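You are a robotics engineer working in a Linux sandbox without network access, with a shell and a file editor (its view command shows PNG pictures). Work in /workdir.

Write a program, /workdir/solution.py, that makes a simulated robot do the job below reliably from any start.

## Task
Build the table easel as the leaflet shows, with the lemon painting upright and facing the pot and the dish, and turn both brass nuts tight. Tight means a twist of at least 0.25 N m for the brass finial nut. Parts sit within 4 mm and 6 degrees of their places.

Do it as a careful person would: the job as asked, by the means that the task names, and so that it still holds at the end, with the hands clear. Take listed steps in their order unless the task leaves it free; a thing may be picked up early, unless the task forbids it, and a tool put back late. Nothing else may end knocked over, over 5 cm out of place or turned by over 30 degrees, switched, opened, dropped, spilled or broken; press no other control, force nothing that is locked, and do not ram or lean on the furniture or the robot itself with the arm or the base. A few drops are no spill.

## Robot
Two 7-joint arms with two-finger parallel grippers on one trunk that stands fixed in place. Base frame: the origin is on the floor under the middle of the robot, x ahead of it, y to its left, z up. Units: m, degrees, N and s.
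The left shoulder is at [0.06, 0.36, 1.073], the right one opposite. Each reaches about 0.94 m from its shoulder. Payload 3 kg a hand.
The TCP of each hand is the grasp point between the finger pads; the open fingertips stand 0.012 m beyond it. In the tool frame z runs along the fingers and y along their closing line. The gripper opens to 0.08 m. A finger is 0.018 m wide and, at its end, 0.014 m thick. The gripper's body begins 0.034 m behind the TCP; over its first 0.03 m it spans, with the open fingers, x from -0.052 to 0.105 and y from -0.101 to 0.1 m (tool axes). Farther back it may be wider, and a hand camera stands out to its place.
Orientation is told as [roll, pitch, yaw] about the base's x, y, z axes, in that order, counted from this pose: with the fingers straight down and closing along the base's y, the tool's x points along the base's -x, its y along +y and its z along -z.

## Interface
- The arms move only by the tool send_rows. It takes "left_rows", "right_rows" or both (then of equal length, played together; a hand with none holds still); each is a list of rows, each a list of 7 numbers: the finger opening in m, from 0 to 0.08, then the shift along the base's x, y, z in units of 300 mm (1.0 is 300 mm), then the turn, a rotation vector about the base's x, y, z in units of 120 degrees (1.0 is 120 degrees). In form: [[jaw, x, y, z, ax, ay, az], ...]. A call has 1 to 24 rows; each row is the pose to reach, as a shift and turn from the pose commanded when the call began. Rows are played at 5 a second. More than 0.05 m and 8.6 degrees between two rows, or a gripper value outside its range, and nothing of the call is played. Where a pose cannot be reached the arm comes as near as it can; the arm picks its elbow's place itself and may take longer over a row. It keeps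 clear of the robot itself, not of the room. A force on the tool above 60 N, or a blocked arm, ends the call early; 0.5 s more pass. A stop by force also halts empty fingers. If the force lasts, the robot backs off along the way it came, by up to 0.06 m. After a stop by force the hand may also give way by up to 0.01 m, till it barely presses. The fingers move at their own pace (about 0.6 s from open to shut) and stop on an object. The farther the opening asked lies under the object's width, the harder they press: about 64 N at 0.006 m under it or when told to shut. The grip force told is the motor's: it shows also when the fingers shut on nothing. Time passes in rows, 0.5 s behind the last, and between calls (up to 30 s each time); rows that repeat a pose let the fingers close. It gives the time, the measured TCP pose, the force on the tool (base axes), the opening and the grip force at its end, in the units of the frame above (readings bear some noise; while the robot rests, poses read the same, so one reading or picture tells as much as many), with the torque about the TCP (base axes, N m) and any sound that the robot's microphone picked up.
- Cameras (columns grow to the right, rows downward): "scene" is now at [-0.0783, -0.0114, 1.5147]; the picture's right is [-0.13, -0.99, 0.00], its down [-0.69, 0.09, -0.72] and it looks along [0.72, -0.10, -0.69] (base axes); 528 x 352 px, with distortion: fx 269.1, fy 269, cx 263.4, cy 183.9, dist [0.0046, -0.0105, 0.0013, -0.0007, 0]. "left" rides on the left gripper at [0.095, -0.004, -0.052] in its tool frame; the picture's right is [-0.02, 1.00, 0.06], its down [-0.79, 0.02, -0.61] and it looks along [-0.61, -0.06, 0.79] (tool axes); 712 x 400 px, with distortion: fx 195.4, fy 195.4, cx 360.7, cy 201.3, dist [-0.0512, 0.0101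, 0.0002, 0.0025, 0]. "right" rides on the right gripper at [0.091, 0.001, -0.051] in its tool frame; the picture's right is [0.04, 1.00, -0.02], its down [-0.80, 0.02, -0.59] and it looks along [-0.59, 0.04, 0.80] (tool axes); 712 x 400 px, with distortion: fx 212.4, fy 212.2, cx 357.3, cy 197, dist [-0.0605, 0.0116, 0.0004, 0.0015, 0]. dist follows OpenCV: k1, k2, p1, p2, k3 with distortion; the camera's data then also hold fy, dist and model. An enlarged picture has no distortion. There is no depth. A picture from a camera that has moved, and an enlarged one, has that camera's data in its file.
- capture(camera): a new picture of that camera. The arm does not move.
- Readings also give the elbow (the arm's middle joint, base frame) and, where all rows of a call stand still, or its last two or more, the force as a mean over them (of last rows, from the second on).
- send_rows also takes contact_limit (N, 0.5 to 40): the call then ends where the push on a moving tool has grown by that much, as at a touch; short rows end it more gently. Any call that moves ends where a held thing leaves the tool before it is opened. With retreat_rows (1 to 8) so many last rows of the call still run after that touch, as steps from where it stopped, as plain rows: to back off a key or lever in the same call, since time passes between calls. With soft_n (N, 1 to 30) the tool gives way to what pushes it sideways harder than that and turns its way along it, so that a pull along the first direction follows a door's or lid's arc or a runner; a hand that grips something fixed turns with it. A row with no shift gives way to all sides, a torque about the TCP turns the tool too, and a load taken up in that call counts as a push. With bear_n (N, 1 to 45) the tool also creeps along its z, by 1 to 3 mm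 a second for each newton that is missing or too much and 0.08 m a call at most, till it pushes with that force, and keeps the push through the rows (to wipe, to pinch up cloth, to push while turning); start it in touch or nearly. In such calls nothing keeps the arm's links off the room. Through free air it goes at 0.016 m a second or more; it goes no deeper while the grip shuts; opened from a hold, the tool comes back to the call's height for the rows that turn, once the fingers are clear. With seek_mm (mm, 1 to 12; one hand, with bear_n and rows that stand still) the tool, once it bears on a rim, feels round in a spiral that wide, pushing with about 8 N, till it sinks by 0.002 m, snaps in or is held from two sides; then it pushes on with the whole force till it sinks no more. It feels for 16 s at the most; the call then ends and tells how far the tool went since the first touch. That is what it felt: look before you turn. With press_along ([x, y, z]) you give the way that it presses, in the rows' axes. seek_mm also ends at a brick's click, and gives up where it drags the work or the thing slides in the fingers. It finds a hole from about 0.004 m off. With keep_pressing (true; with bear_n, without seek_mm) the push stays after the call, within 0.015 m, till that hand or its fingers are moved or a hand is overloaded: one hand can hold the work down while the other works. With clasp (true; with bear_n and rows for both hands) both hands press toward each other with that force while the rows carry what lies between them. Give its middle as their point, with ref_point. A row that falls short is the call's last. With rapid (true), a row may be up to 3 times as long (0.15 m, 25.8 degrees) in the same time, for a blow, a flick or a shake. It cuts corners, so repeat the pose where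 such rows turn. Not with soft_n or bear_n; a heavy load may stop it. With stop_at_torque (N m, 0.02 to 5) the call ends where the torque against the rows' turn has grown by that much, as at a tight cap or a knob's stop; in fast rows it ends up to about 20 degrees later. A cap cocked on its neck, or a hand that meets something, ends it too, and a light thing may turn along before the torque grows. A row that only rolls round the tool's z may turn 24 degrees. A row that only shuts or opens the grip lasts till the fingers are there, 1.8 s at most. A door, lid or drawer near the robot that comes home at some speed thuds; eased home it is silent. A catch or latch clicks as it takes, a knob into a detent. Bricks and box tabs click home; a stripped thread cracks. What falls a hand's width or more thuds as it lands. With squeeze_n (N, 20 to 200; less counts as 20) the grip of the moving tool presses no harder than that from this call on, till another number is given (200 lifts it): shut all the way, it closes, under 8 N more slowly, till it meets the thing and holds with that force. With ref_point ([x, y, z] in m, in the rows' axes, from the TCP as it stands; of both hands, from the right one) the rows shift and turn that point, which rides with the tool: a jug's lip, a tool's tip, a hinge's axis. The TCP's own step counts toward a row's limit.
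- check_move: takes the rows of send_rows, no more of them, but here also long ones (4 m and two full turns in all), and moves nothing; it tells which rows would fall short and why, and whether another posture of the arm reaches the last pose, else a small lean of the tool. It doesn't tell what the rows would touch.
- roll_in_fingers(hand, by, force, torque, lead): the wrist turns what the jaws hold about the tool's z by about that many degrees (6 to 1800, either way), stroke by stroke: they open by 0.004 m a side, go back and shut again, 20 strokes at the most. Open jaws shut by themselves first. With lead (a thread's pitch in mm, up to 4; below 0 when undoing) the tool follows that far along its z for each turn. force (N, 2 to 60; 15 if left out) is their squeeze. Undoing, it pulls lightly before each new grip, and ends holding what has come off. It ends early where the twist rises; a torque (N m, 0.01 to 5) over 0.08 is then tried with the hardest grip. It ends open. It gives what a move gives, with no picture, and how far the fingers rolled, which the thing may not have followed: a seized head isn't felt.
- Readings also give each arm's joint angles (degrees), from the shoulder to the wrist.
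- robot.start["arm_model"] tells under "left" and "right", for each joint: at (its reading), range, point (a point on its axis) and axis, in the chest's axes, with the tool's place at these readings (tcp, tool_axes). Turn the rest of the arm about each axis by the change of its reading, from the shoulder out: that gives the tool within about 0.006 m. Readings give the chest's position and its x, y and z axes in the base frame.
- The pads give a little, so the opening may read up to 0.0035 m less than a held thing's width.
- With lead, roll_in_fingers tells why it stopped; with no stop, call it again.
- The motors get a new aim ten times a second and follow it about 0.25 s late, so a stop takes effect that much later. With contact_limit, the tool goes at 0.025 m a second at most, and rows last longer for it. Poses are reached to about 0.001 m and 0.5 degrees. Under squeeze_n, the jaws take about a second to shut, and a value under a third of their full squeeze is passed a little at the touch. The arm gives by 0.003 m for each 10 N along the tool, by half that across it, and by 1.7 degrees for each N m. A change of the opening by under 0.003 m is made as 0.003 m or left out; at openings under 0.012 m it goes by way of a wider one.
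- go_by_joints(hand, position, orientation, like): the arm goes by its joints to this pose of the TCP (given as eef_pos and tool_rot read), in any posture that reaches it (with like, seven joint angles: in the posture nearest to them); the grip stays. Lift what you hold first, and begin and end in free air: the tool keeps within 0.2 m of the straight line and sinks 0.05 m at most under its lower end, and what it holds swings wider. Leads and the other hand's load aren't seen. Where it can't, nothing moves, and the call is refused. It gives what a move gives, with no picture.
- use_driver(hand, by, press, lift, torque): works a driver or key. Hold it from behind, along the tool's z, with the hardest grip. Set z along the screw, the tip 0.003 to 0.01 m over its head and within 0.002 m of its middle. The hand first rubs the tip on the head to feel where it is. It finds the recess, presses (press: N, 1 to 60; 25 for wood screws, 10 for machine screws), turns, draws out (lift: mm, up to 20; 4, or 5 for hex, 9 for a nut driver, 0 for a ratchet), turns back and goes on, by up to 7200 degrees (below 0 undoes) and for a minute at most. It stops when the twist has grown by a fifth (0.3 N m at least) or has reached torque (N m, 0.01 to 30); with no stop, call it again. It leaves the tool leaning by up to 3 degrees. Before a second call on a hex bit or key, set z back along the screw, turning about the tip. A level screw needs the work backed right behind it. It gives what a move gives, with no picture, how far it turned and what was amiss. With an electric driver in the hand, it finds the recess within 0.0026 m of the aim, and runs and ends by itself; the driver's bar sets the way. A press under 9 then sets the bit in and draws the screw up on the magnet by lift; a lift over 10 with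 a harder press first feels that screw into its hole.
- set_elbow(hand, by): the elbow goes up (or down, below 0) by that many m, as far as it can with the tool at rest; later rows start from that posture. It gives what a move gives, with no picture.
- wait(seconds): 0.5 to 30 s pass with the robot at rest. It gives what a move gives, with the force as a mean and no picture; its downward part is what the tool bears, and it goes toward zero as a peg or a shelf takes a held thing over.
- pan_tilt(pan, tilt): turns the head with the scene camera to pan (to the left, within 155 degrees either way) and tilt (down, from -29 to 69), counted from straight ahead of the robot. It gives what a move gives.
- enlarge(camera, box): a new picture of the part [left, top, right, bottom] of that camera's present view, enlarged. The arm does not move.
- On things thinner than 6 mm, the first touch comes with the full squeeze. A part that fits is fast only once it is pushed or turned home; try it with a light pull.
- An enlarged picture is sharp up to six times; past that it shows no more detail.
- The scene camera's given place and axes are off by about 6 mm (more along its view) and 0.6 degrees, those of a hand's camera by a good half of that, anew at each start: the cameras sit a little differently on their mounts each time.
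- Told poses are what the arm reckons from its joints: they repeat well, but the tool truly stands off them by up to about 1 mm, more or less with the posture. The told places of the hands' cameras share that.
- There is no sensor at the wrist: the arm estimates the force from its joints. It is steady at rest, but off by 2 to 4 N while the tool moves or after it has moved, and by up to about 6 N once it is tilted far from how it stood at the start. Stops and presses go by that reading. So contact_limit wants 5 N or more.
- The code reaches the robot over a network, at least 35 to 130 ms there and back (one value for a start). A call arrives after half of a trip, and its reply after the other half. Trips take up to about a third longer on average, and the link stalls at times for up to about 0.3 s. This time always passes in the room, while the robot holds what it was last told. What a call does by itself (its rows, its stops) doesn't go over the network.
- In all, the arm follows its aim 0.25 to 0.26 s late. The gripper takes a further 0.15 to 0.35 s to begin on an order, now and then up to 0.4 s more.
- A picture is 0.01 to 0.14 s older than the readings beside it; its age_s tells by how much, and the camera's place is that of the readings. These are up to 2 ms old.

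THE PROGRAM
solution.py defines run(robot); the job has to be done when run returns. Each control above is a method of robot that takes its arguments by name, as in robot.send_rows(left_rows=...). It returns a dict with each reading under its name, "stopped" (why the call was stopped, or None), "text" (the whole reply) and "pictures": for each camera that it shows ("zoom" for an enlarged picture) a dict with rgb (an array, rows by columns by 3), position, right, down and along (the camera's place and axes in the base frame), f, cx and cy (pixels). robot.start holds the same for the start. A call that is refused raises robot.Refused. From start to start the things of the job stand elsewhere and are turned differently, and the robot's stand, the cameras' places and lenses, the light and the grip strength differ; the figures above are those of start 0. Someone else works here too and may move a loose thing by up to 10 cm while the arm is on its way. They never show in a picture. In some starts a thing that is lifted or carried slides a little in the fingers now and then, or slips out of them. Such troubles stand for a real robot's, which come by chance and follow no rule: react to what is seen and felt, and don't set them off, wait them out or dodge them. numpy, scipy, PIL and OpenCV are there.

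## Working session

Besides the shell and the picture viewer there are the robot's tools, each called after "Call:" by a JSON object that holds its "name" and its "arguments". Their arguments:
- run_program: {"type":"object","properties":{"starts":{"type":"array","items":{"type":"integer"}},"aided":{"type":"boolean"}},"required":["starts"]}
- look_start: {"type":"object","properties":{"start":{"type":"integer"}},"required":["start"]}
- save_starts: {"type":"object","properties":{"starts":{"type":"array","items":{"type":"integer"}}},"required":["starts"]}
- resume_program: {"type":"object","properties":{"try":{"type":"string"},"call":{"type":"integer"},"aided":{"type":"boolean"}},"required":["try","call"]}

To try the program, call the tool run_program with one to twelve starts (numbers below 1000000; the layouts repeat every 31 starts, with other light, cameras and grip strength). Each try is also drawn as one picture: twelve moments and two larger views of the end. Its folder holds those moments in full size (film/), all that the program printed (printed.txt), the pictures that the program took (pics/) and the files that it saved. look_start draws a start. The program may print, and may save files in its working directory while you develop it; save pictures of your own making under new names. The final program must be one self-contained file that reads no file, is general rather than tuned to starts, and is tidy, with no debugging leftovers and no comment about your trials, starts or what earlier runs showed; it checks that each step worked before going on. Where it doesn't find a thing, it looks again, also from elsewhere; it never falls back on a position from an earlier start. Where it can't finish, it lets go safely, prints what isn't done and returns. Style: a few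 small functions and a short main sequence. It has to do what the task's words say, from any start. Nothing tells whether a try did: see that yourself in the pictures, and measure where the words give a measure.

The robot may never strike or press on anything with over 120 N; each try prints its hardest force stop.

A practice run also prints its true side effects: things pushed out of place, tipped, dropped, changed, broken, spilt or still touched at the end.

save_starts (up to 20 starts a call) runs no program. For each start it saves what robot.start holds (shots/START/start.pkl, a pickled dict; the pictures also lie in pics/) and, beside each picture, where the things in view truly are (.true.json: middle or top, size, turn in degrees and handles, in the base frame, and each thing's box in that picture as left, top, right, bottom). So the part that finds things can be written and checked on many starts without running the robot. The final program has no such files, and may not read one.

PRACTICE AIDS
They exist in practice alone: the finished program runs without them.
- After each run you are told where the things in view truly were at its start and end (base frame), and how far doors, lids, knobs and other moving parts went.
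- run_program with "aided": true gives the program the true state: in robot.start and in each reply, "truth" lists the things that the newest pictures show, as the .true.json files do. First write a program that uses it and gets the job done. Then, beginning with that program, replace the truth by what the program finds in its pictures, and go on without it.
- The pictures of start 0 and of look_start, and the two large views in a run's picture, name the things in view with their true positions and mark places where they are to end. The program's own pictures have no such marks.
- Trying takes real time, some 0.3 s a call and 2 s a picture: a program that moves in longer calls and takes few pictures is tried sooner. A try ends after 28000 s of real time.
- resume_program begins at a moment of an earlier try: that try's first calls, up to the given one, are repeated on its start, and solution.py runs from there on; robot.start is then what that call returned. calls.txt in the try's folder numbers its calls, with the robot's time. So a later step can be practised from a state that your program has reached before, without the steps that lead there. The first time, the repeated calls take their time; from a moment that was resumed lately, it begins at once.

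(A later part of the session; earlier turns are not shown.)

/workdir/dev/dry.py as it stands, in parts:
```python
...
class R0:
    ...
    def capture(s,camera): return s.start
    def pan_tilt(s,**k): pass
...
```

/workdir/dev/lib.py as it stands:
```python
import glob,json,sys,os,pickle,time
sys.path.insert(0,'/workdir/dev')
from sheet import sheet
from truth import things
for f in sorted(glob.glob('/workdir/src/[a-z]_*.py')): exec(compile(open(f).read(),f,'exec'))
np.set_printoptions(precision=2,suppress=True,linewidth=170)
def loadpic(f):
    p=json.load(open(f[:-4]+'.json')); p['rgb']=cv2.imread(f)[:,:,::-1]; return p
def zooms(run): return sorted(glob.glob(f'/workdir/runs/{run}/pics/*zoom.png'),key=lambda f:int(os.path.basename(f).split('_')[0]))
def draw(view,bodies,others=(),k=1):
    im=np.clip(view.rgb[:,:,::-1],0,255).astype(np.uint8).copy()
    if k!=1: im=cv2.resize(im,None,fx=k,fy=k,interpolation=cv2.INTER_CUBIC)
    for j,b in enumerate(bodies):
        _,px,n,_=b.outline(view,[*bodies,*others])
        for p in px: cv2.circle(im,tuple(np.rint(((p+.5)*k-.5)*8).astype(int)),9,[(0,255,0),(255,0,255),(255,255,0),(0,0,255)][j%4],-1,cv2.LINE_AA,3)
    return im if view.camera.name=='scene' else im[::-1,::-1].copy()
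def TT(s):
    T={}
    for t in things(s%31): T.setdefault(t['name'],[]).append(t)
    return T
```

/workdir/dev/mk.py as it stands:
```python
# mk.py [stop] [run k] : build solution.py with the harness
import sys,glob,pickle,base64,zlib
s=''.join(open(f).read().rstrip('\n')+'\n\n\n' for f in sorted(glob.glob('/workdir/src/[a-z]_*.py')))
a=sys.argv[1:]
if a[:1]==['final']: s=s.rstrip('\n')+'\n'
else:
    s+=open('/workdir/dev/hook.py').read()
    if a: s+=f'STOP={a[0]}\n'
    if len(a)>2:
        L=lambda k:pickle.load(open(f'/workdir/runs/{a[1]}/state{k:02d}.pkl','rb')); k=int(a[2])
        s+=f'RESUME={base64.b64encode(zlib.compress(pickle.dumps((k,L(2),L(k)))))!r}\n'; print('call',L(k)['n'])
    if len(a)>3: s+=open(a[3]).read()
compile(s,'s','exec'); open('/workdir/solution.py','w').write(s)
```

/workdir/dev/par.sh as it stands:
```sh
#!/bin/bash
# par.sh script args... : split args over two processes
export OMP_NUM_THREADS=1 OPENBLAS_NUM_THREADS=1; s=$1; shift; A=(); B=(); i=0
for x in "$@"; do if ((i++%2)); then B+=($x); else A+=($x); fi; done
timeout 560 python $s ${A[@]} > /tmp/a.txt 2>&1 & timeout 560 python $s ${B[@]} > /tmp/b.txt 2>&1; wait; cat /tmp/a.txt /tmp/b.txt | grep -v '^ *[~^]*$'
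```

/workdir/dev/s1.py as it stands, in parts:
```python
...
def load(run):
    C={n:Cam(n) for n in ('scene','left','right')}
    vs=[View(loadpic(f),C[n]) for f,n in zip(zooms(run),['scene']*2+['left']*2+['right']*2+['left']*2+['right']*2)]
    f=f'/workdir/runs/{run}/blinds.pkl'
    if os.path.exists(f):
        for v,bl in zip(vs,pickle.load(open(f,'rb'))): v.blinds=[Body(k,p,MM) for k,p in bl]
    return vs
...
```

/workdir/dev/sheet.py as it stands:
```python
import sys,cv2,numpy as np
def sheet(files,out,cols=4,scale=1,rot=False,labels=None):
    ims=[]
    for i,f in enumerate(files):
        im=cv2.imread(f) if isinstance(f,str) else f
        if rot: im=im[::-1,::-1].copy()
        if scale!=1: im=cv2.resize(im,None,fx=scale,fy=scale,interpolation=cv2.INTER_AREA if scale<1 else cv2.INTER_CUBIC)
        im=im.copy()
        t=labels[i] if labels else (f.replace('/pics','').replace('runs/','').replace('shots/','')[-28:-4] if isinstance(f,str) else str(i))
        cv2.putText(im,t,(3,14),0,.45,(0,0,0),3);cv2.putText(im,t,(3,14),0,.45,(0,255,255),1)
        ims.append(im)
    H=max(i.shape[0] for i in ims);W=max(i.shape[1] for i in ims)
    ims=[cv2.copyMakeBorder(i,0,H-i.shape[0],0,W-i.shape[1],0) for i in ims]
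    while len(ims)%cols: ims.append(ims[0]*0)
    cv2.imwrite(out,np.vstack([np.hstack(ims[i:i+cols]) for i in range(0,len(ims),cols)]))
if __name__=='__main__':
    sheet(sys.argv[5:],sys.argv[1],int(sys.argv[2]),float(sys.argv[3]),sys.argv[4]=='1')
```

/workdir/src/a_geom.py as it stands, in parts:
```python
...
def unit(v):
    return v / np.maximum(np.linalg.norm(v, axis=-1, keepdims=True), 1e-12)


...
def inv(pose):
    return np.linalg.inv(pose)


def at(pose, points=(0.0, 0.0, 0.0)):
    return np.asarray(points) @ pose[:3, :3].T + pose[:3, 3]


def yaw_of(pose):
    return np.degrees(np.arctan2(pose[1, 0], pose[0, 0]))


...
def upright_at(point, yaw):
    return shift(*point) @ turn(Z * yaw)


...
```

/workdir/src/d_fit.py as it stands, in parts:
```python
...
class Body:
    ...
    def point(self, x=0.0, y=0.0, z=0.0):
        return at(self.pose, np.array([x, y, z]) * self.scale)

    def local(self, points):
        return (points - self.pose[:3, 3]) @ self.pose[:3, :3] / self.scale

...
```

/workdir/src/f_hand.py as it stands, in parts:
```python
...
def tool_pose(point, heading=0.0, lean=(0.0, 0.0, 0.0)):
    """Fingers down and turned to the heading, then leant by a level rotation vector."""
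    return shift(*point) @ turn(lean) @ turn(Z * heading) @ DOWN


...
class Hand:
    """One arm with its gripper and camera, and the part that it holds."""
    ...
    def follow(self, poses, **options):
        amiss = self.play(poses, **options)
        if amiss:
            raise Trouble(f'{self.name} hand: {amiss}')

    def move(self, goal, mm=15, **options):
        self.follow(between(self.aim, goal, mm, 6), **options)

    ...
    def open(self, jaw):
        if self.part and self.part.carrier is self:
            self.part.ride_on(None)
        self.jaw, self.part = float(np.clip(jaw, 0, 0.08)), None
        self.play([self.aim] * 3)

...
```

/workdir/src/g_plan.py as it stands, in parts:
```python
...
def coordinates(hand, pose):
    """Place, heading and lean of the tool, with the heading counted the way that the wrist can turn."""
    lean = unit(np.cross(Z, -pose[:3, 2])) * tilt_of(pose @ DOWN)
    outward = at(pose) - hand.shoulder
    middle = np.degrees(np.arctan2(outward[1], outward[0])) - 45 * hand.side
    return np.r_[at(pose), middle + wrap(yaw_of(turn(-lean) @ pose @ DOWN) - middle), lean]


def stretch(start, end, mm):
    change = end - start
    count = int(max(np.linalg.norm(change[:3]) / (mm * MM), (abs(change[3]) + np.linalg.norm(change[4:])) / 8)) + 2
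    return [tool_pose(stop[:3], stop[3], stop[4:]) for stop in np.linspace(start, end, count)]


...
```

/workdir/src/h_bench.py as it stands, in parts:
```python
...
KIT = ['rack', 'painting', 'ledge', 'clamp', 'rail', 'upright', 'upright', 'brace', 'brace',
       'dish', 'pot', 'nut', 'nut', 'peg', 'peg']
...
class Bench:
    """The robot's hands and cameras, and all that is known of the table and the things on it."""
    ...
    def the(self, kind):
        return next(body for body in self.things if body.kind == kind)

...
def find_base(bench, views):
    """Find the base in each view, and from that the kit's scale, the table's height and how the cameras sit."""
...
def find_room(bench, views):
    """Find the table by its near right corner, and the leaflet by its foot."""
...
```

```bash
cd /workdir && python - <<'E'
import pickle,json
s=pickle.load(open('/workdir/shots/4/start.pkl','rb'))
print(s.keys()); print(json.dumps(s['arm_model'],default=str)[:3000]); print(s['left_joint angles'] if 'left_joint angles' in s else '')
E
cat dev/truth.py; python - <<'E'
import json
for t in json.load(open('/workdir/shots/4/pics/000_scene.true.json')): print(t)
E
```

```text
dict_keys(['stopped', 'text', 'time', 'left_eef_pos', 'left_tool_rot', 'left_ft_force', 'left_torque', 'left_width', 'left_grasp_force', 'left_joint angles', 'left_elbow', 'right_eef_pos', 'right_tool_rot', 'right_ft_force', 'right_torque', 'right_width', 'right_grasp_force', 'right_joint angles', 'right_elbow', 'chest position', 'chest axes', 'head pan, tilt', 'pictures', 'arm_model'])
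{"left": {"at": [29.06, -5.8, 4.49, 129.84, 0.46, 55.91, 33.24], "range": [[-164.0, 164.0], [-99.0, 99.0], [-164.0, 164.0], [6.0, 174.0], [-164.0, 164.0], [-33.0, 179.0], [-209.0, 119.0]], "point": [[0.06, 0.36, 0.0], [0.06, 0.36, 0.0], [0.0321, 0.3755, 0.3144], [0.1005, 0.3301, 0.3227], [0.4048, 0.1299, 0.176], [0.4048, 0.1299, 0.176], [0.4785, 0.0817, 0.069]], "axis": [[0.0, 0.0, -1.0], [0.4857, 0.8741, 0.0], [0.0883, -0.0491, -0.9949], [0.5523, 0.8336, 0.0079], [-0.6931, 0.4539, 0.56], [0.5486, 0.8361, 0.0013], [-0.0011, -0.0008, 1.0]], "slides": [false, false, false, false, false, false, false], "tcp": [0.4786, 0.0818, -0.031], "tool_axes": [[-1.0, 0.0005, -0.0011], [0.0005, 1.0, 0.0008], [0.0011, 0.0008, -1.0]]}, "right": {"at": [0.51, -25.76, 4.82, 144.67, 2.39, 60.99, 3.66], "range": [[-164.0, 164.0], [-99.0, 99.0], [-164.0, 164.0], [6.0, 174.0], [-164.0, 164.0], [-33.0, 179.0], [-209.0, 119.0]], "point": [[0.06, -0.36, 0.0], [0.06, -0.36, 0.0], [-0.0773, -0.3612, 0.2846], [-0.0033, -0.3536, 0.3203], [0.3715, -0.326, 0.2064], [0.3715, -0.326, 0.2064], [0.4594, -0.3203, 0.0995]], "axis": [[0.0, 0.0, 1.0], [-0.009, 1.0, 0.0], [-0.4345, -0.0039, 0.9006], [-0.0846, 0.9958, -0.0365], [0.873, 0.0564, -0.4844], [-0.0644, 0.9979, 0.0], [0.0007, 0.0001, -1.0]], "slides": [false, false, false, false, false, false, false], "tcp": [0.4595, -0.3203, -0.0005], "tool_axes": [[-1.0, -0.0006, -0.0007], [-0.0006, 1.0, 0.0001], [0.0007, 0.0001, -1.0]]}}
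[29.1, -5.8, 4.5, 129.8, 0.5, 55.9, 33.2]
import json,glob
def things(s):
    out=[]
    for f in sorted(glob.glob(f'/workdir/shots/{s}/pics/*.true.json')):
        for t in json.load(open(f))['things']:
            if not any(t['name']==o['name'] and t['centre']==o['centre'] for o in out): out.append(t)
    return sorted(out,key=lambda t:t['name'])
if __name__=='__main__':
    import sys
    for s in sys.argv[1:]:
        print('---',s)
        for t in things(s): print({k:v for k,v in t.items() if k!='box'})
time_s
things
```

```bash
cd /workdir/dev && grep -n "home = " ../runs/01[123]_start10[35]/solution.py; cat > s4.py <<'E'
from s1 import *
for s in sys.argv[1:]:
    run=os.path.basename(glob.glob(f'/workdir/runs/01[13]*start{s}')[0]); vs=load(run)
    B=Bench.__new__(Bench); B.things,B.missing,B.fitted,B.level,B.scale=[],list(KIT),{},.74,.965e-3
    B.head=vs[0].camera
    find_base(B,vs); find_room(B,vs); t=B.the('table')
    print(int(s)%31,s,t.point()[:2],round(yaw_of(t.pose),1),'shoulder in table frame',t.local(np.array([.06,.36,.74]))[:2].round(),'home',t.local(np.array([.42,.27,.74]))[:2].round(),'base',t.local(B.the('base').point())[:2].round())
E
./par.sh s4.py $(seq 93 114) | sort -n
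cat > /workdir/solution.py <<'E'
def run(robot):
    for pan,tilt in ((60,20),(95,20),(130,20),(75,-10),(-60,20),(-110,20)):
        robot.pan_tilt(pan=pan,tilt=tilt)
        robot.capture(camera='scene')
E
```

```text
../runs/012_start103/solution.py:518:        self.home = tool_pose([0.42, 0.27 * self.side, 1.24])
../runs/013_start105/solution.py:553:        self.home = tool_pose([0.42, 0.27 * self.side, 1.24])
0 93 [ 0.48 -0.48] -6.7 shoulder in table frame [-518.  787.] home [-149.  740.] base [249. 436.]
1 94 [ 0.51 -0.44] -3.7 shoulder in table frame [-504.  764.] home [-139.  698.] base [198. 461.]
2 95 [ 0.51 -0.45] -1.9 shoulder in table frame [-472.  790.] home [-109.  712.] base [178. 465.]
3 96 [ 0.54 -0.37] 4.0 shoulder in table frame [-430.  765.] home [-77. 650.] base [214. 442.]
4 97 [ 0.51 -0.46] -2.8 shoulder in table frame [-492.  801.] home [-128.  728.] base [239. 472.]
5 98 [ 0.56 -0.35] 5.5 shoulder in table frame [-433.  757.] home [-84. 633.] base [158. 449.]
6 99 [ 0.55 -0.38] 2.3 shoulder in table frame [-461.  761.] home [-105.  657.] base [249. 454.]
7 100 [ 0.52 -0.45] -2.1 shoulder in table frame [-492.  795.] home [-129.  718.] base [227. 436.]
8 101 [ 0.47 -0.46] -7.0 shoulder in table frame [-506.  763.] home [-138.  717.] base [222. 451.]
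9 102 [ 0.51 -0.45] -1.3 shoulder in table frame [-466.  801.] home [-104.  719.] base [228. 411.]
10 103 [ 0.51 -0.43] -2.8 shoulder in table frame [-492.  771.] home [-128.  699.] base [172. 429.]
11 104 [ 0.49 -0.47] -5.8 shoulder in table frame [-507.  783.] home [-140.  730.] base [193. 456.]
12 105 [ 0.59 -0.37] 6.8 shoulder in table frame [-441.  784.] home [-94. 652.] base [275. 426.]
13 106 [ 0.49 -0.49] -6.2 shoulder in table frame [-515.  795.] home [-148.  745.] base [236. 432.]
14 107 [ 0.55 -0.38] 3.5 shoulder in table frame [-446.  765.] home [-92. 653.] base [257. 442.]
15 108 [ 0.48 -0.48] -6.4 shoulder in table frame [-512.  785.] home [-144.  736.] base [214. 440.]
16 109 [ 0.49 -0.5 ] -6.9 shoulder in table frame [-525.  798.] home [-157.  752.] base [208. 419.]
17 110 [ 0.49 -0.47] -5.3 shoulder in table frame [-510.  790.] home [-143.  734.] base [230. 475.]
18 111 [ 0.55 -0.42] 1.5 shoulder in table frame [-471.  794.] home [-114.  694.] base [188. 434.]
19 112 [ 0.56 -0.29] 92.4 shoulder in table frame [672. 476.] home [567. 120.] base [ 358. -222.]
20 113 [ 0.54 -0.4 ] 3.0 shoulder in table frame [-444.  780.] home [-90. 671.] base [251. 444.]
21 114 [ 0.47 -0.49] -7.0 shoulder in table frame [-506.  790.] home [-138.  745.] base [166. 440.]
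```

Call:
{"name": "run_program", "arguments": {"starts": [4], "aided": true}}

```text
start 4: the program ran to its end; ended at 12 s after 12 calls; force stops 0; side effects: none; picture: runs/015_start4/film.png
truly, at the start (base frame, m): easel base middle [0.773, -0.005, 0.753], turned -79.0 degrees; easel upright middle [0.774, -0.187, 0.85], turned 76.0 degrees; easel brace middle [0.72, -0.174, 0.783], turned -104.0 degrees; ledge peg middle [0.593, -0.322, 0.744], turned -153.0 degrees; easel upright middle [0.761, -0.239, 0.85], turned 76.0 degrees; easel brace middle [0.707, -0.226, 0.783], turned -104.0 degrees; ledge peg middle [0.569, -0.142, 0.744], turned -45.0 degrees; easel ledge middle [0.775, 0.137, 0.748], turned 9.0 degrees; lemon painting middle [0.631, 0.186, 0.786], turned 99.0 degrees; dark clamp bar middle [0.777, 0.219, 0.747], turned -9.0 degrees; easel head rail middle [0.74, 0.289, 0.746], turned -22.0 degrees; blue water pot middle [0.72, -0.365, 0.759], turned 29.0 degrees; white paint dish middle [0.675, -0.302, 0.749], turned -27.0 degrees; brass finial nut middle [0.628, -0.07, 0.746], turned -88.0 degrees; brass finial nut middle [0.829, -0.307, 0.746], turned -109.0 degrees; slotted block middle [0.631, 0.186, 0.75], turned -81.0 degrees
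truly, at the end (base frame, m): easel base middle [0.773, -0.005, 0.753], turned -79.0 degrees; easel upright middle [0.774, -0.187, 0.85], turned 76.0 degrees; easel brace middle [0.72, -0.174, 0.783], turned -104.0 degrees; ledge peg middle [0.593, -0.322, 0.744], turned -153.0 degrees; easel upright middle [0.761, -0.239, 0.85], turned 76.0 degrees; easel brace middle [0.707, -0.226, 0.783], turned -104.0 degrees; ledge peg middle [0.569, -0.142, 0.744], turned -45.0 degrees; easel ledge middle [0.775, 0.137, 0.748], turned 9.0 degrees; lemon painting middle [0.631, 0.186, 0.786], turned 99.0 degrees; dark clamp bar middle [0.777, 0.219, 0.747], turned -9.0 degrees; easel head rail middle [0.74, 0.289, 0.746], turned -22.0 degrees; blue water pot middle [0.72, -0.365, 0.759], turned 29.0 degrees; white paint dish middle [0.675, -0.302, 0.749], turned -27.0 degrees; brass finial nut middle [0.628, -0.07, 0.746], turned -88.0 degrees; brass finial nut middle [0.829, -0.307, 0.746], turned -109.0 degrees; slotted block middle [0.631, 0.186, 0.75], turned -81.0 degrees
```

```bash
cd /workdir && ls runs/015_start4/pics | head -40; python dev/sheet.py /tmp/room.jpg 3 1 0 $(ls runs/015_start4/pics/*scene.png | sed -n '3~2p')
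```

```text
000_left.json
000_left.png
000_right.json
000_right.png
000_scene.json
000_scene.png
002_scene.json
002_scene.png
004_scene.json
004_scene.png
006_scene.json
006_scene.png
008_scene.json
008_scene.png
010_scene.json
010_scene.png
012_scene.json
012_scene.png
```

View /tmp/room.jpg

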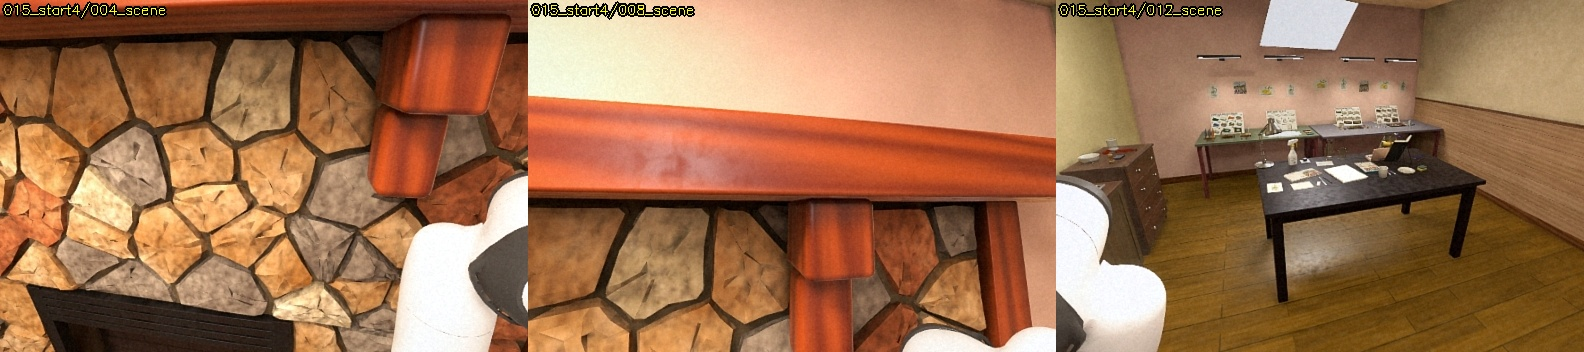

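```bash
cd /workdir/dev && cat > /tmp/x.py <<'E'
def run(robot):
    h=Hand(robot,'right')
    robot.pan_tilt(pan=65,tilt=0); robot.capture(camera='scene')
    h.move(tool_pose([0.42,-0.3,1.25]),40)
    h.follow(stretch(coordinates(h,h.aim),np.array([0.35,-0.15,1.5,100,55,10,0]),40))
    robot.capture(camera='right')
E
python mk.py final && cat /tmp/x.py >> ../solution.py
```

```text
(no output)
```

Call:
{"name": "run_program", "arguments": {"starts": [4], "aided": true}}

```text
start 4: the program ran to its end; ended at 9 s after 6 calls; force stops 0; side effects: none; picture: runs/016_start4/film.png
truly, at the start (base frame, m): easel base middle [0.773, -0.005, 0.753], turned -79.0 degrees; easel upright middle [0.774, -0.187, 0.85], turned 76.0 degrees; easel brace middle [0.72, -0.174, 0.783], turned -104.0 degrees; ledge peg middle [0.593, -0.322, 0.744], turned -153.0 degrees; easel upright middle [0.761, -0.239, 0.85], turned 76.0 degrees; easel brace middle [0.707, -0.226, 0.783], turned -104.0 degrees; ledge peg middle [0.569, -0.142, 0.744], turned -45.0 degrees; easel ledge middle [0.775, 0.137, 0.748], turned 9.0 degrees; lemon painting middle [0.631, 0.186, 0.786], turned 99.0 degrees; dark clamp bar middle [0.777, 0.219, 0.747], turned -9.0 degrees; easel head rail middle [0.74, 0.289, 0.746], turned -22.0 degrees; blue water pot middle [0.72, -0.365, 0.759], turned 29.0 degrees; white paint dish middle [0.675, -0.302, 0.749], turned -27.0 degrees; brass finial nut middle [0.628, -0.07, 0.746], turned -88.0 degrees; brass finial nut middle [0.829, -0.307, 0.746], turned -109.0 degrees; slotted block middle [0.631, 0.186, 0.75], turned -81.0 degrees
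truly, at the end (base frame, m): easel base middle [0.773, -0.005, 0.753], turned -79.0 degrees; easel upright middle [0.774, -0.187, 0.85], turned 76.0 degrees; easel brace middle [0.72, -0.174, 0.783], turned -104.0 degrees; ledge peg middle [0.593, -0.322, 0.744], turned -153.0 degrees; easel upright middle [0.761, -0.239, 0.85], turned 76.0 degrees; easel brace middle [0.707, -0.226, 0.783], turned -104.0 degrees; ledge peg middle [0.569, -0.142, 0.744], turned -45.0 degrees; easel ledge middle [0.775, 0.137, 0.748], turned 9.0 degrees; lemon painting middle [0.631, 0.186, 0.786], turned 99.0 degrees; dark clamp bar middle [0.777, 0.219, 0.747], turned -9.0 degrees; easel head rail middle [0.74, 0.289, 0.746], turned -22.0 degrees; blue water pot middle [0.72, -0.365, 0.759], turned 29.0 degrees; white paint dish middle [0.675, -0.302, 0.749], turned -27.0 degrees; brass finial nut middle [0.628, -0.07, 0.746], turned -88.0 degrees; brass finial nut middle [0.829, -0.307, 0.746], turned -109.0 degrees; slotted block middle [0.631, 0.186, 0.75], turned -81.0 degrees
```

```bash
cd /workdir && ls runs/016_start4/pics; python dev/sheet.py /tmp/room.jpg 2 1 0 runs/016_start4/pics/006_right.png runs/016_start4/pics/003_scene.png
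```

```text
000_left.json
000_left.png
000_right.json
000_right.png
000_scene.json
000_scene.png
001_right.json
001_right.png
003_scene.json
003_scene.png
007_right.json
007_right.png[ WARN:0@0.009] global loadsave.cpp:275 findDecoder imread_('runs/016_start4/pics/006_right.png'): can't open/read file: check file path/integrity
Traceback (most recent call last):
  File "/workdir/dev/sheet.py", line 17, in <module>
    sheet(sys.argv[5:],sys.argv[1],int(sys.argv[2]),float(sys.argv[3]),sys.argv[4]=='1')
    ~~~~~^^^^^^^^^^^^^^^^^^^^^^^^^^^^^^^^^^^^^^^^^^^^^^^^^^^^^^^^^^^^^^^^^^^^^^^^^^^^^^^
  File "/workdir/dev/sheet.py", line 8, in sheet
    im=im.copy()
       ^^^^^^^
AttributeError: 'NoneType' object has no attribute 'copy'
```

View /tmp/room.jpg

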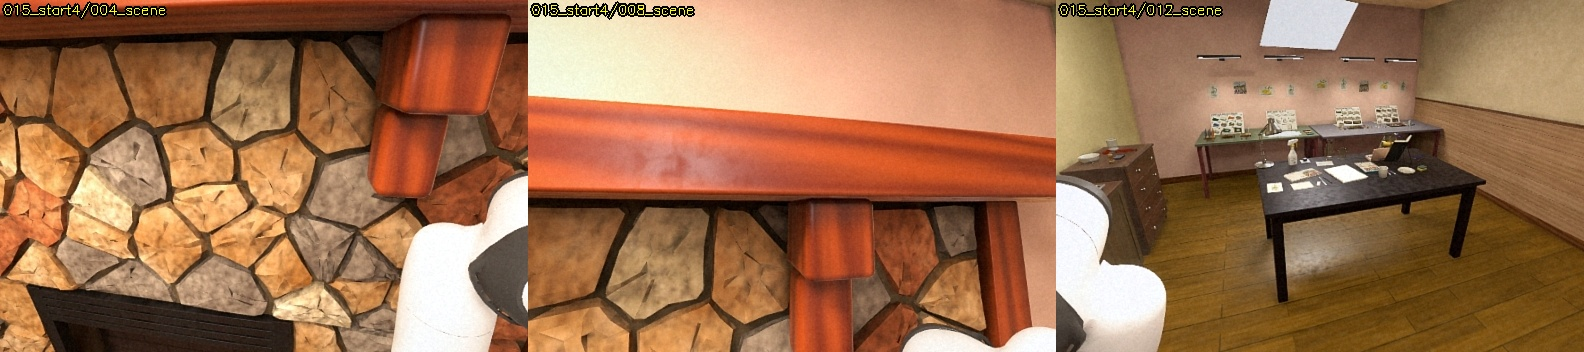

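```bash
cd /workdir && python dev/sheet.py /tmp/room.jpg 2 1 0 runs/016_start4/pics/007_right.png runs/016_start4/pics/003_scene.png
```

```text
(no output)
```

View /tmp/room.jpg

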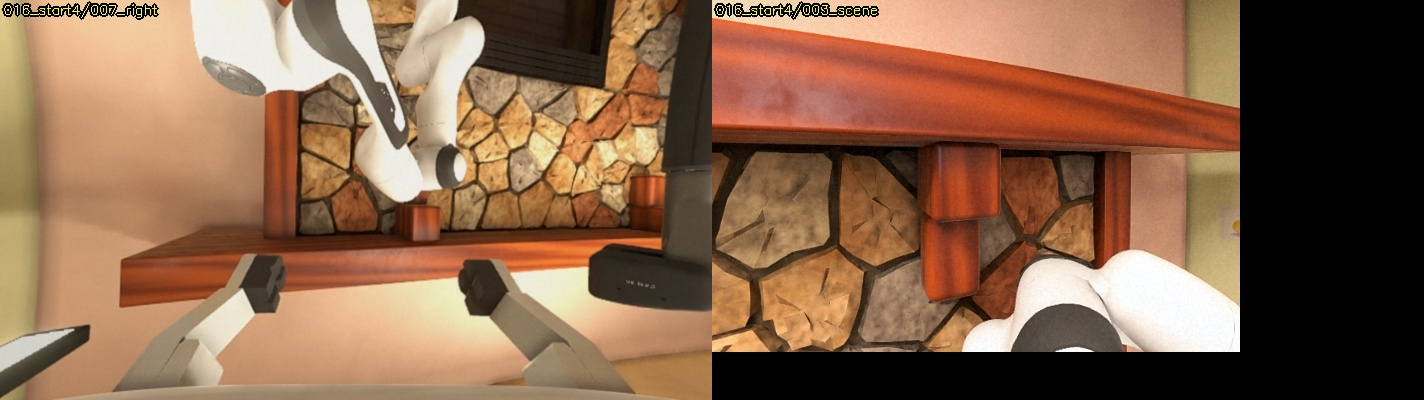

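```bash
cd /workdir/dev && python - <<'E'
from lib import *
def ray(f,px):
    p=json.load(open(f'/workdir/runs/016_start4/pics/{f}.json'))
    K=np.array([[p['f'],0,p['cx']],[0,p['fy'],p['cy']],[0,0,1]])
    u=cv2.undistortPointsIter(np.array([[px]],float),K,np.array(p['dist']),None,None,(3,100,1e-9))[0,0]
    return np.array(p['position']),unit(np.array(p['right'])*u[0]+np.array(p['down'])*u[1]+p['along'])
T=upright_at([.51,-.46,0],-2.8)
def tri(a,b):
    (o1,d1),(o2,d2)=ray('003_scene',a),ray('007_right',b)
    t=np.linalg.lstsq(np.c_[d1,-d2],o2-o1,rcond=None)[0]; p=(o1+t[0]*d1+o2+t[1]*d2)/2
    print(p*1000,at(inv(T),p)*1000,np.linalg.norm(o1+t[0]*d1-p)*2000); return p
for a,b in (((220,146),(440,241)),((288,148),(411,240)),((219,218),(440,207)),((286,215),(411,206)),((392,153),(297,237)),((419,153),(265,237))): p=tri(a,b)
def plane(f,a,b):
    (o,d),(_,e)=ray(f,a),ray(f,b); return o,np.cross(d,e)
o,n=plane('003_scene',(0,125),(528,150))
for px in ((121,259),(350,252),(590,246)):
    o2,d=ray('007_right',px); p=o2+d*((o-o2)@n)/(d@n); print(p*1000,at(inv(T),p)*1000)
o,n=plane('003_scene',(0,20),(528,106))
for px in ((119,306),(350,284),(588,266)):
    o2,d=ray('007_right',px); p=o2+d*((o-o2)@n)/(d@n); print(p*1000,at(inv(T),p)*1000)
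E
python - <<'E'
import json
print(json.load(open('/workdir/runs/014_start4/pics/'+sorted(__import__('os').listdir('/workdir/runs/014_start4/pics'))[-2])))
E
```

```text
[ -30.18  453.14 1616.06] [-584.14  885.66 1616.06] 1.453799741107513
[  77.89  446.68 1612.45] [-475.88  884.49 1612.45] 8.462376598810858
[ -30.31  463.91 1505.67] [-584.79  896.41 1505.67] 9.983562506385383
[  78.9   455.43 1502.93] [-475.3   893.28 1502.93] 9.93653650614422
[ 443.75  547.94 1617.08] [-115.41 1003.5  1617.08] 9.178618283586031
[ 543.63  541.32 1616.79] [ -15.32 1001.77 1616.79] 14.093896616154877
[ 852.22  440.81 1638.06] [ 297.81  916.45 1638.06]
[ 282.19  406.46 1630.3 ] [-269.86  854.29 1630.3 ]
[-509.4   338.32 1616.97] [-1057.18   747.57  1616.97]
[ 388.85 -216.02 1466.71] [-132.92  237.77 1466.71]
[ 368.41 -215.4  1466.4 ] [-153.37  237.39 1466.4 ]
[ 280.9  -179.94 1479.79] [-242.51  268.54 1479.79]
{'position': [0.3719, -0.3269, 1.1245], 'right': [-0.0442, 0.999, 0.0121], 'down': [0.8137, 0.0289, 0.5805], 'along': [0.5795, 0.0354, -0.8142], 'f': 226.6, 'cx': 368.0, 'cy': 197.6, 'fy': 227.3, 'dist': [-0.0247, 0.0257, -0.0006, 0.0011, 0], 'model': 'radial', 'age_s': 0.032}
```

```bash
cd /workdir && grep -n "home\|0\.42" runs/011_start103/solution.py | head; cat runs/011_start103/printed.txt | tail -3 | cut -c1-300; cat runs/011_start103/calls.txt | tail -3; cd dev;  python - <<'E'
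from lib import *
def ray(f,px):
    p=json.load(open(f'/workdir/runs/016_start4/pics/{f}.json'))
    K=np.array([[p['f'],0,p['cx']],[0,p['fy'],p['cy']],[0,0,1]])
    u=cv2.undistortPointsIter(np.array([[px]],float),K,np.array(p['dist']),None,None,(3,100,1e-9))[0,0]
    return np.array(p['position']),unit(np.array(p['right'])*u[0]+np.array(p['down'])*u[1]+p['along'])
T=upright_at([.51,-.46,0],-2.8)
o,d=ray('003_scene',(242,298)); o=at(inv(T),o); d=d@T[:3,:3]
for y in (.9,.92,.94,.96,1.0): print((o+d*(y-o[1])/d[1])*1000)
E
```

```text
22 18.5 s capture
23 21.6 s send_rows
24 24.4 s send_rows
[-547.24  900.   1380.61]
[-541.41  920.   1369.83]
[-535.57  940.   1359.06]
[-529.74  960.   1348.28]
[-518.06 1000.   1326.72]
```

```bash
cd /workdir && tail -25 runs/011_start103/solution.py | cut -c1-220; ls runs/011_start103 runs/012_start103; cat runs/011_start103/log.txt | cut -c1-300 | tail -5
```

```text
    k1, k2 = lens['dist'][:2]
    pixels = flat * (1 + k1 * square + k2 * square ** 2) * lens['f'] + [lens['cx'], lens['cy']]
    size = np.array(lens['rgb'].shape[1::-1]) - 1
    low, high = np.clip(pixels.min(0), 0, size), np.clip(pixels.max(0), 0, size)
    half = size / 2 * np.clip(((high - low) / size).max(), 1 / 6, 1)
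    middle = np.clip((low + high) / 2, half, size - half)
    return robot.enlarge(camera=name, box=np.r_[middle - half, middle + half].tolist())
def run(robot):
    rd=dict(robot.start); L,R=Hand(robot,'left',rd),Hand(robot,'right',rd); TR=[]
    for h in (L,R):
        h.move(shift(0,0,.1)@h.aim,45); h.move(tool_pose([.42,.27*h.side,1.27]),45)
    o=robot.pan_tilt(pan=0,tilt=43); log(o.keys(),o['pictures'].keys())
    sc=o['pictures'].get('scene') or robot.capture(camera='scene')['pictures']['scene']
    tiles=[np.c_[rect(.55,.62,.75,y),[.74]*4] for y in (.28,-.26)]
    for t in tiles: TR.append(look(robot,'scene',sc,View(sc,'scene').told,t).get('truth'))
    for h in (L,R):
        for t in tiles: TR.append(look(robot,h.name,h.lens,h.pose@h.camera,t).get('truth'))
    TR.append(robot.capture(camera='scene').get('truth'))
    for h in (L,R):
        h.move(tool_pose([.74,.25*h.side,1.2],-90*h.side,X*10*h.side),45,8,rest=1)
        for t in tiles: TR.append(look(robot,h.name,h.lens,h.pose@h.camera,t).get('truth'))
        TR.append(robot.capture(camera=h.name).get('truth')); show(h)
        h.move(tool_pose([.42,.27*h.side,1.27]),45,8)
    pickle.dump(TR,open('truth.pkl','wb'))
    R.move(tool_pose([.95,-.27,1.27]),45); log(rd['text']); log([k for k in rd])
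runs/011_start103:
calls.txt
film
film.png
log.txt
pics
printed.txt
solution.py
truth.pkl

runs/012_start103:
calls.txt
film
film.png
log.txt
pics
printed.txt
solution.py
right joints allow a turn about the tool's z of: [110.0, -220.0]
chest position: [0.0002, -0.0, 1.0731]
chest axes: [[1.0, 0.0, -0.0001], [0.0, 1.0, 0.0], [0.0001, 0.0, 1.0]]
head pan, tilt: [0.0, 43.0]
['stopped', 'text', 'time', 'left_eef_pos', 'left_tool_rot', 'left_ft_force', 'left_torque', 'left_width', 'left_grasp_force', 'left_joint angles', 'left_elbow', 'right_eef_pos', 'right_tool_rot', 'right_ft_force', 'right_torque', 'right_width', 'right_grasp_force', 'right_joint angles', 'right_elbo
```

```bash
cd /workdir/runs/014_start8 && python ../../dev/sheet.py /tmp/s.jpg 2 1 1 pics/280_zoom.png pics/281_zoom.png pics/290_zoom.png pics/291_zoom.png pics/294_zoom.png pics/295_zoom.png
```

```text
[ WARN:0@0.008] global loadsave.cpp:275 findDecoder imread_('pics/280_zoom.png'): can't open/read file: check file path/integrity
Traceback (most recent call last):
  File "/workdir/runs/014_start8/../../dev/sheet.py", line 17, in <module>
    sheet(sys.argv[5:],sys.argv[1],int(sys.argv[2]),float(sys.argv[3]),sys.argv[4]=='1')
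    ~~~~~^^^^^^^^^^^^^^^^^^^^^^^^^^^^^^^^^^^^^^^^^^^^^^^^^^^^^^^^^^^^^^^^^^^^^^^^^^^^^^^
  File "/workdir/runs/014_start8/../../dev/sheet.py", line 6, in sheet
    if rot: im=im[::-1,::-1].copy()
               ~~^^^^^^^^^^^
TypeError: 'NoneType' object is not subscriptable
```

View /tmp/s.jpg

```text
The path /tmp/s.jpg does not exist. Please provide a valid path.
```

```bash
cd /workdir/runs/014_start8 && ls pics | grep png | tr '\n' ' '; python ../../dev/sheet.py /tmp/s.jpg 1 1 0 m0281.jpg m0291.jpg m0295.jpg
```

```text
000_left.png 000_right.png 000_scene.png 001_left.png 002_right.png 009_scene.png 010_zoom.png 011_zoom.png 012_zoom.png 013_zoom.png 014_zoom.png 015_zoom.png 017_zoom.png 018_zoom.png 022_zoom.png 023_zoom.png 032_zoom.png 033_zoom.png 035_zoom.png 044_zoom.png 045_zoom.png 054_zoom.png 067_zoom.png 068_zoom.png 069_zoom.png 070_zoom.png 072_zoom.png 081_zoom.png 082_zoom.png 085_zoom.png 086_zoom.png 087_zoom.png 088_zoom.png 091_zoom.png 092_zoom.png 093_zoom.png 094_zoom.png 096_zoom.png 097_zoom.png 098_zoom.png 099_zoom.png 101_zoom.png 102_zoom.png 103_zoom.png 104_zoom.png 106_zoom.png 107_zoom.png 108_zoom.png 109_zoom.png 111_zoom.png 112_zoom.png 113_zoom.png 114_zoom.png 119_zoom.png 120_zoom.png 121_zoom.png 122_zoom.png 124_zoom.png 125_zoom.png 126_zoom.png 127_zoom.png 129_zoom.png 130_zoom.png 131_zoom.png 132_zoom.png 134_zoom.png 135_zoom.png 136_zoom.png 137_zoom.png 142_zoom.png 143_zoom.png 144_zoom.png 145_zoom.png 149_zoom.png 150_zoom.png 152_zoom.png 161_zoom.png 162_zoom.png 165_zoom.png 166_zoom.png 167_zoom.png 168_zoom.png 170_zoom.png 171_zoom.png 172_zoom.png 173_zoom.png 175_zoom.png 176_zoom.png 177_zoom.png 178_zoom.png 180_zoom.png 181_zoom.png 182_zoom.png 183_zoom.png 188_zoom.png 189_zoom.png 190_zoom.png 191_zoom.png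 194_zoom.png 195_zoom.png 199_zoom.png 207_zoom.png 208_zoom.png 211_zoom.png 212_zoom.png 214_zoom.png 215_zoom.png 217_zoom.png 218_zoom.png 221_zoom.png 222_zoom.png 224_zoom.png 225_zoom.png 227_zoom.png 228_zoom.png 233_zoom.png 234_zoom.png 239_zoom.png 240_zoom.png 243_zoom.png 252_zoom.png 253_zoom.png 256_zoom.png 257_zoom.png 259_zoom.png 260_zoom.png 263_zoom.png 264_zoom.png 266_zoom.png 267_zoom.png 269_zoom.png 270_zoom.png 272_zoom.png 273_zoom.png 278_zoom.png 279_zoom.png 282_zoom.png 283_zoom.png 286_zoom.png 296_zoom.png 297_zoom.png 298_zoom.png 299_zoom.png 301_zoom.png 309_zoom.png 310_zoom.png 313_zoom.png 314_zoom.png 317_zoom.png 318_zoom.png 321_zoom.png 322_zoom.png 324_zoom.png 325_zoom.png 328_zoom.png 329_zoom.png 331_zoom.png 332_zoom.png 337_zoom.png 338_zoom.png 
```

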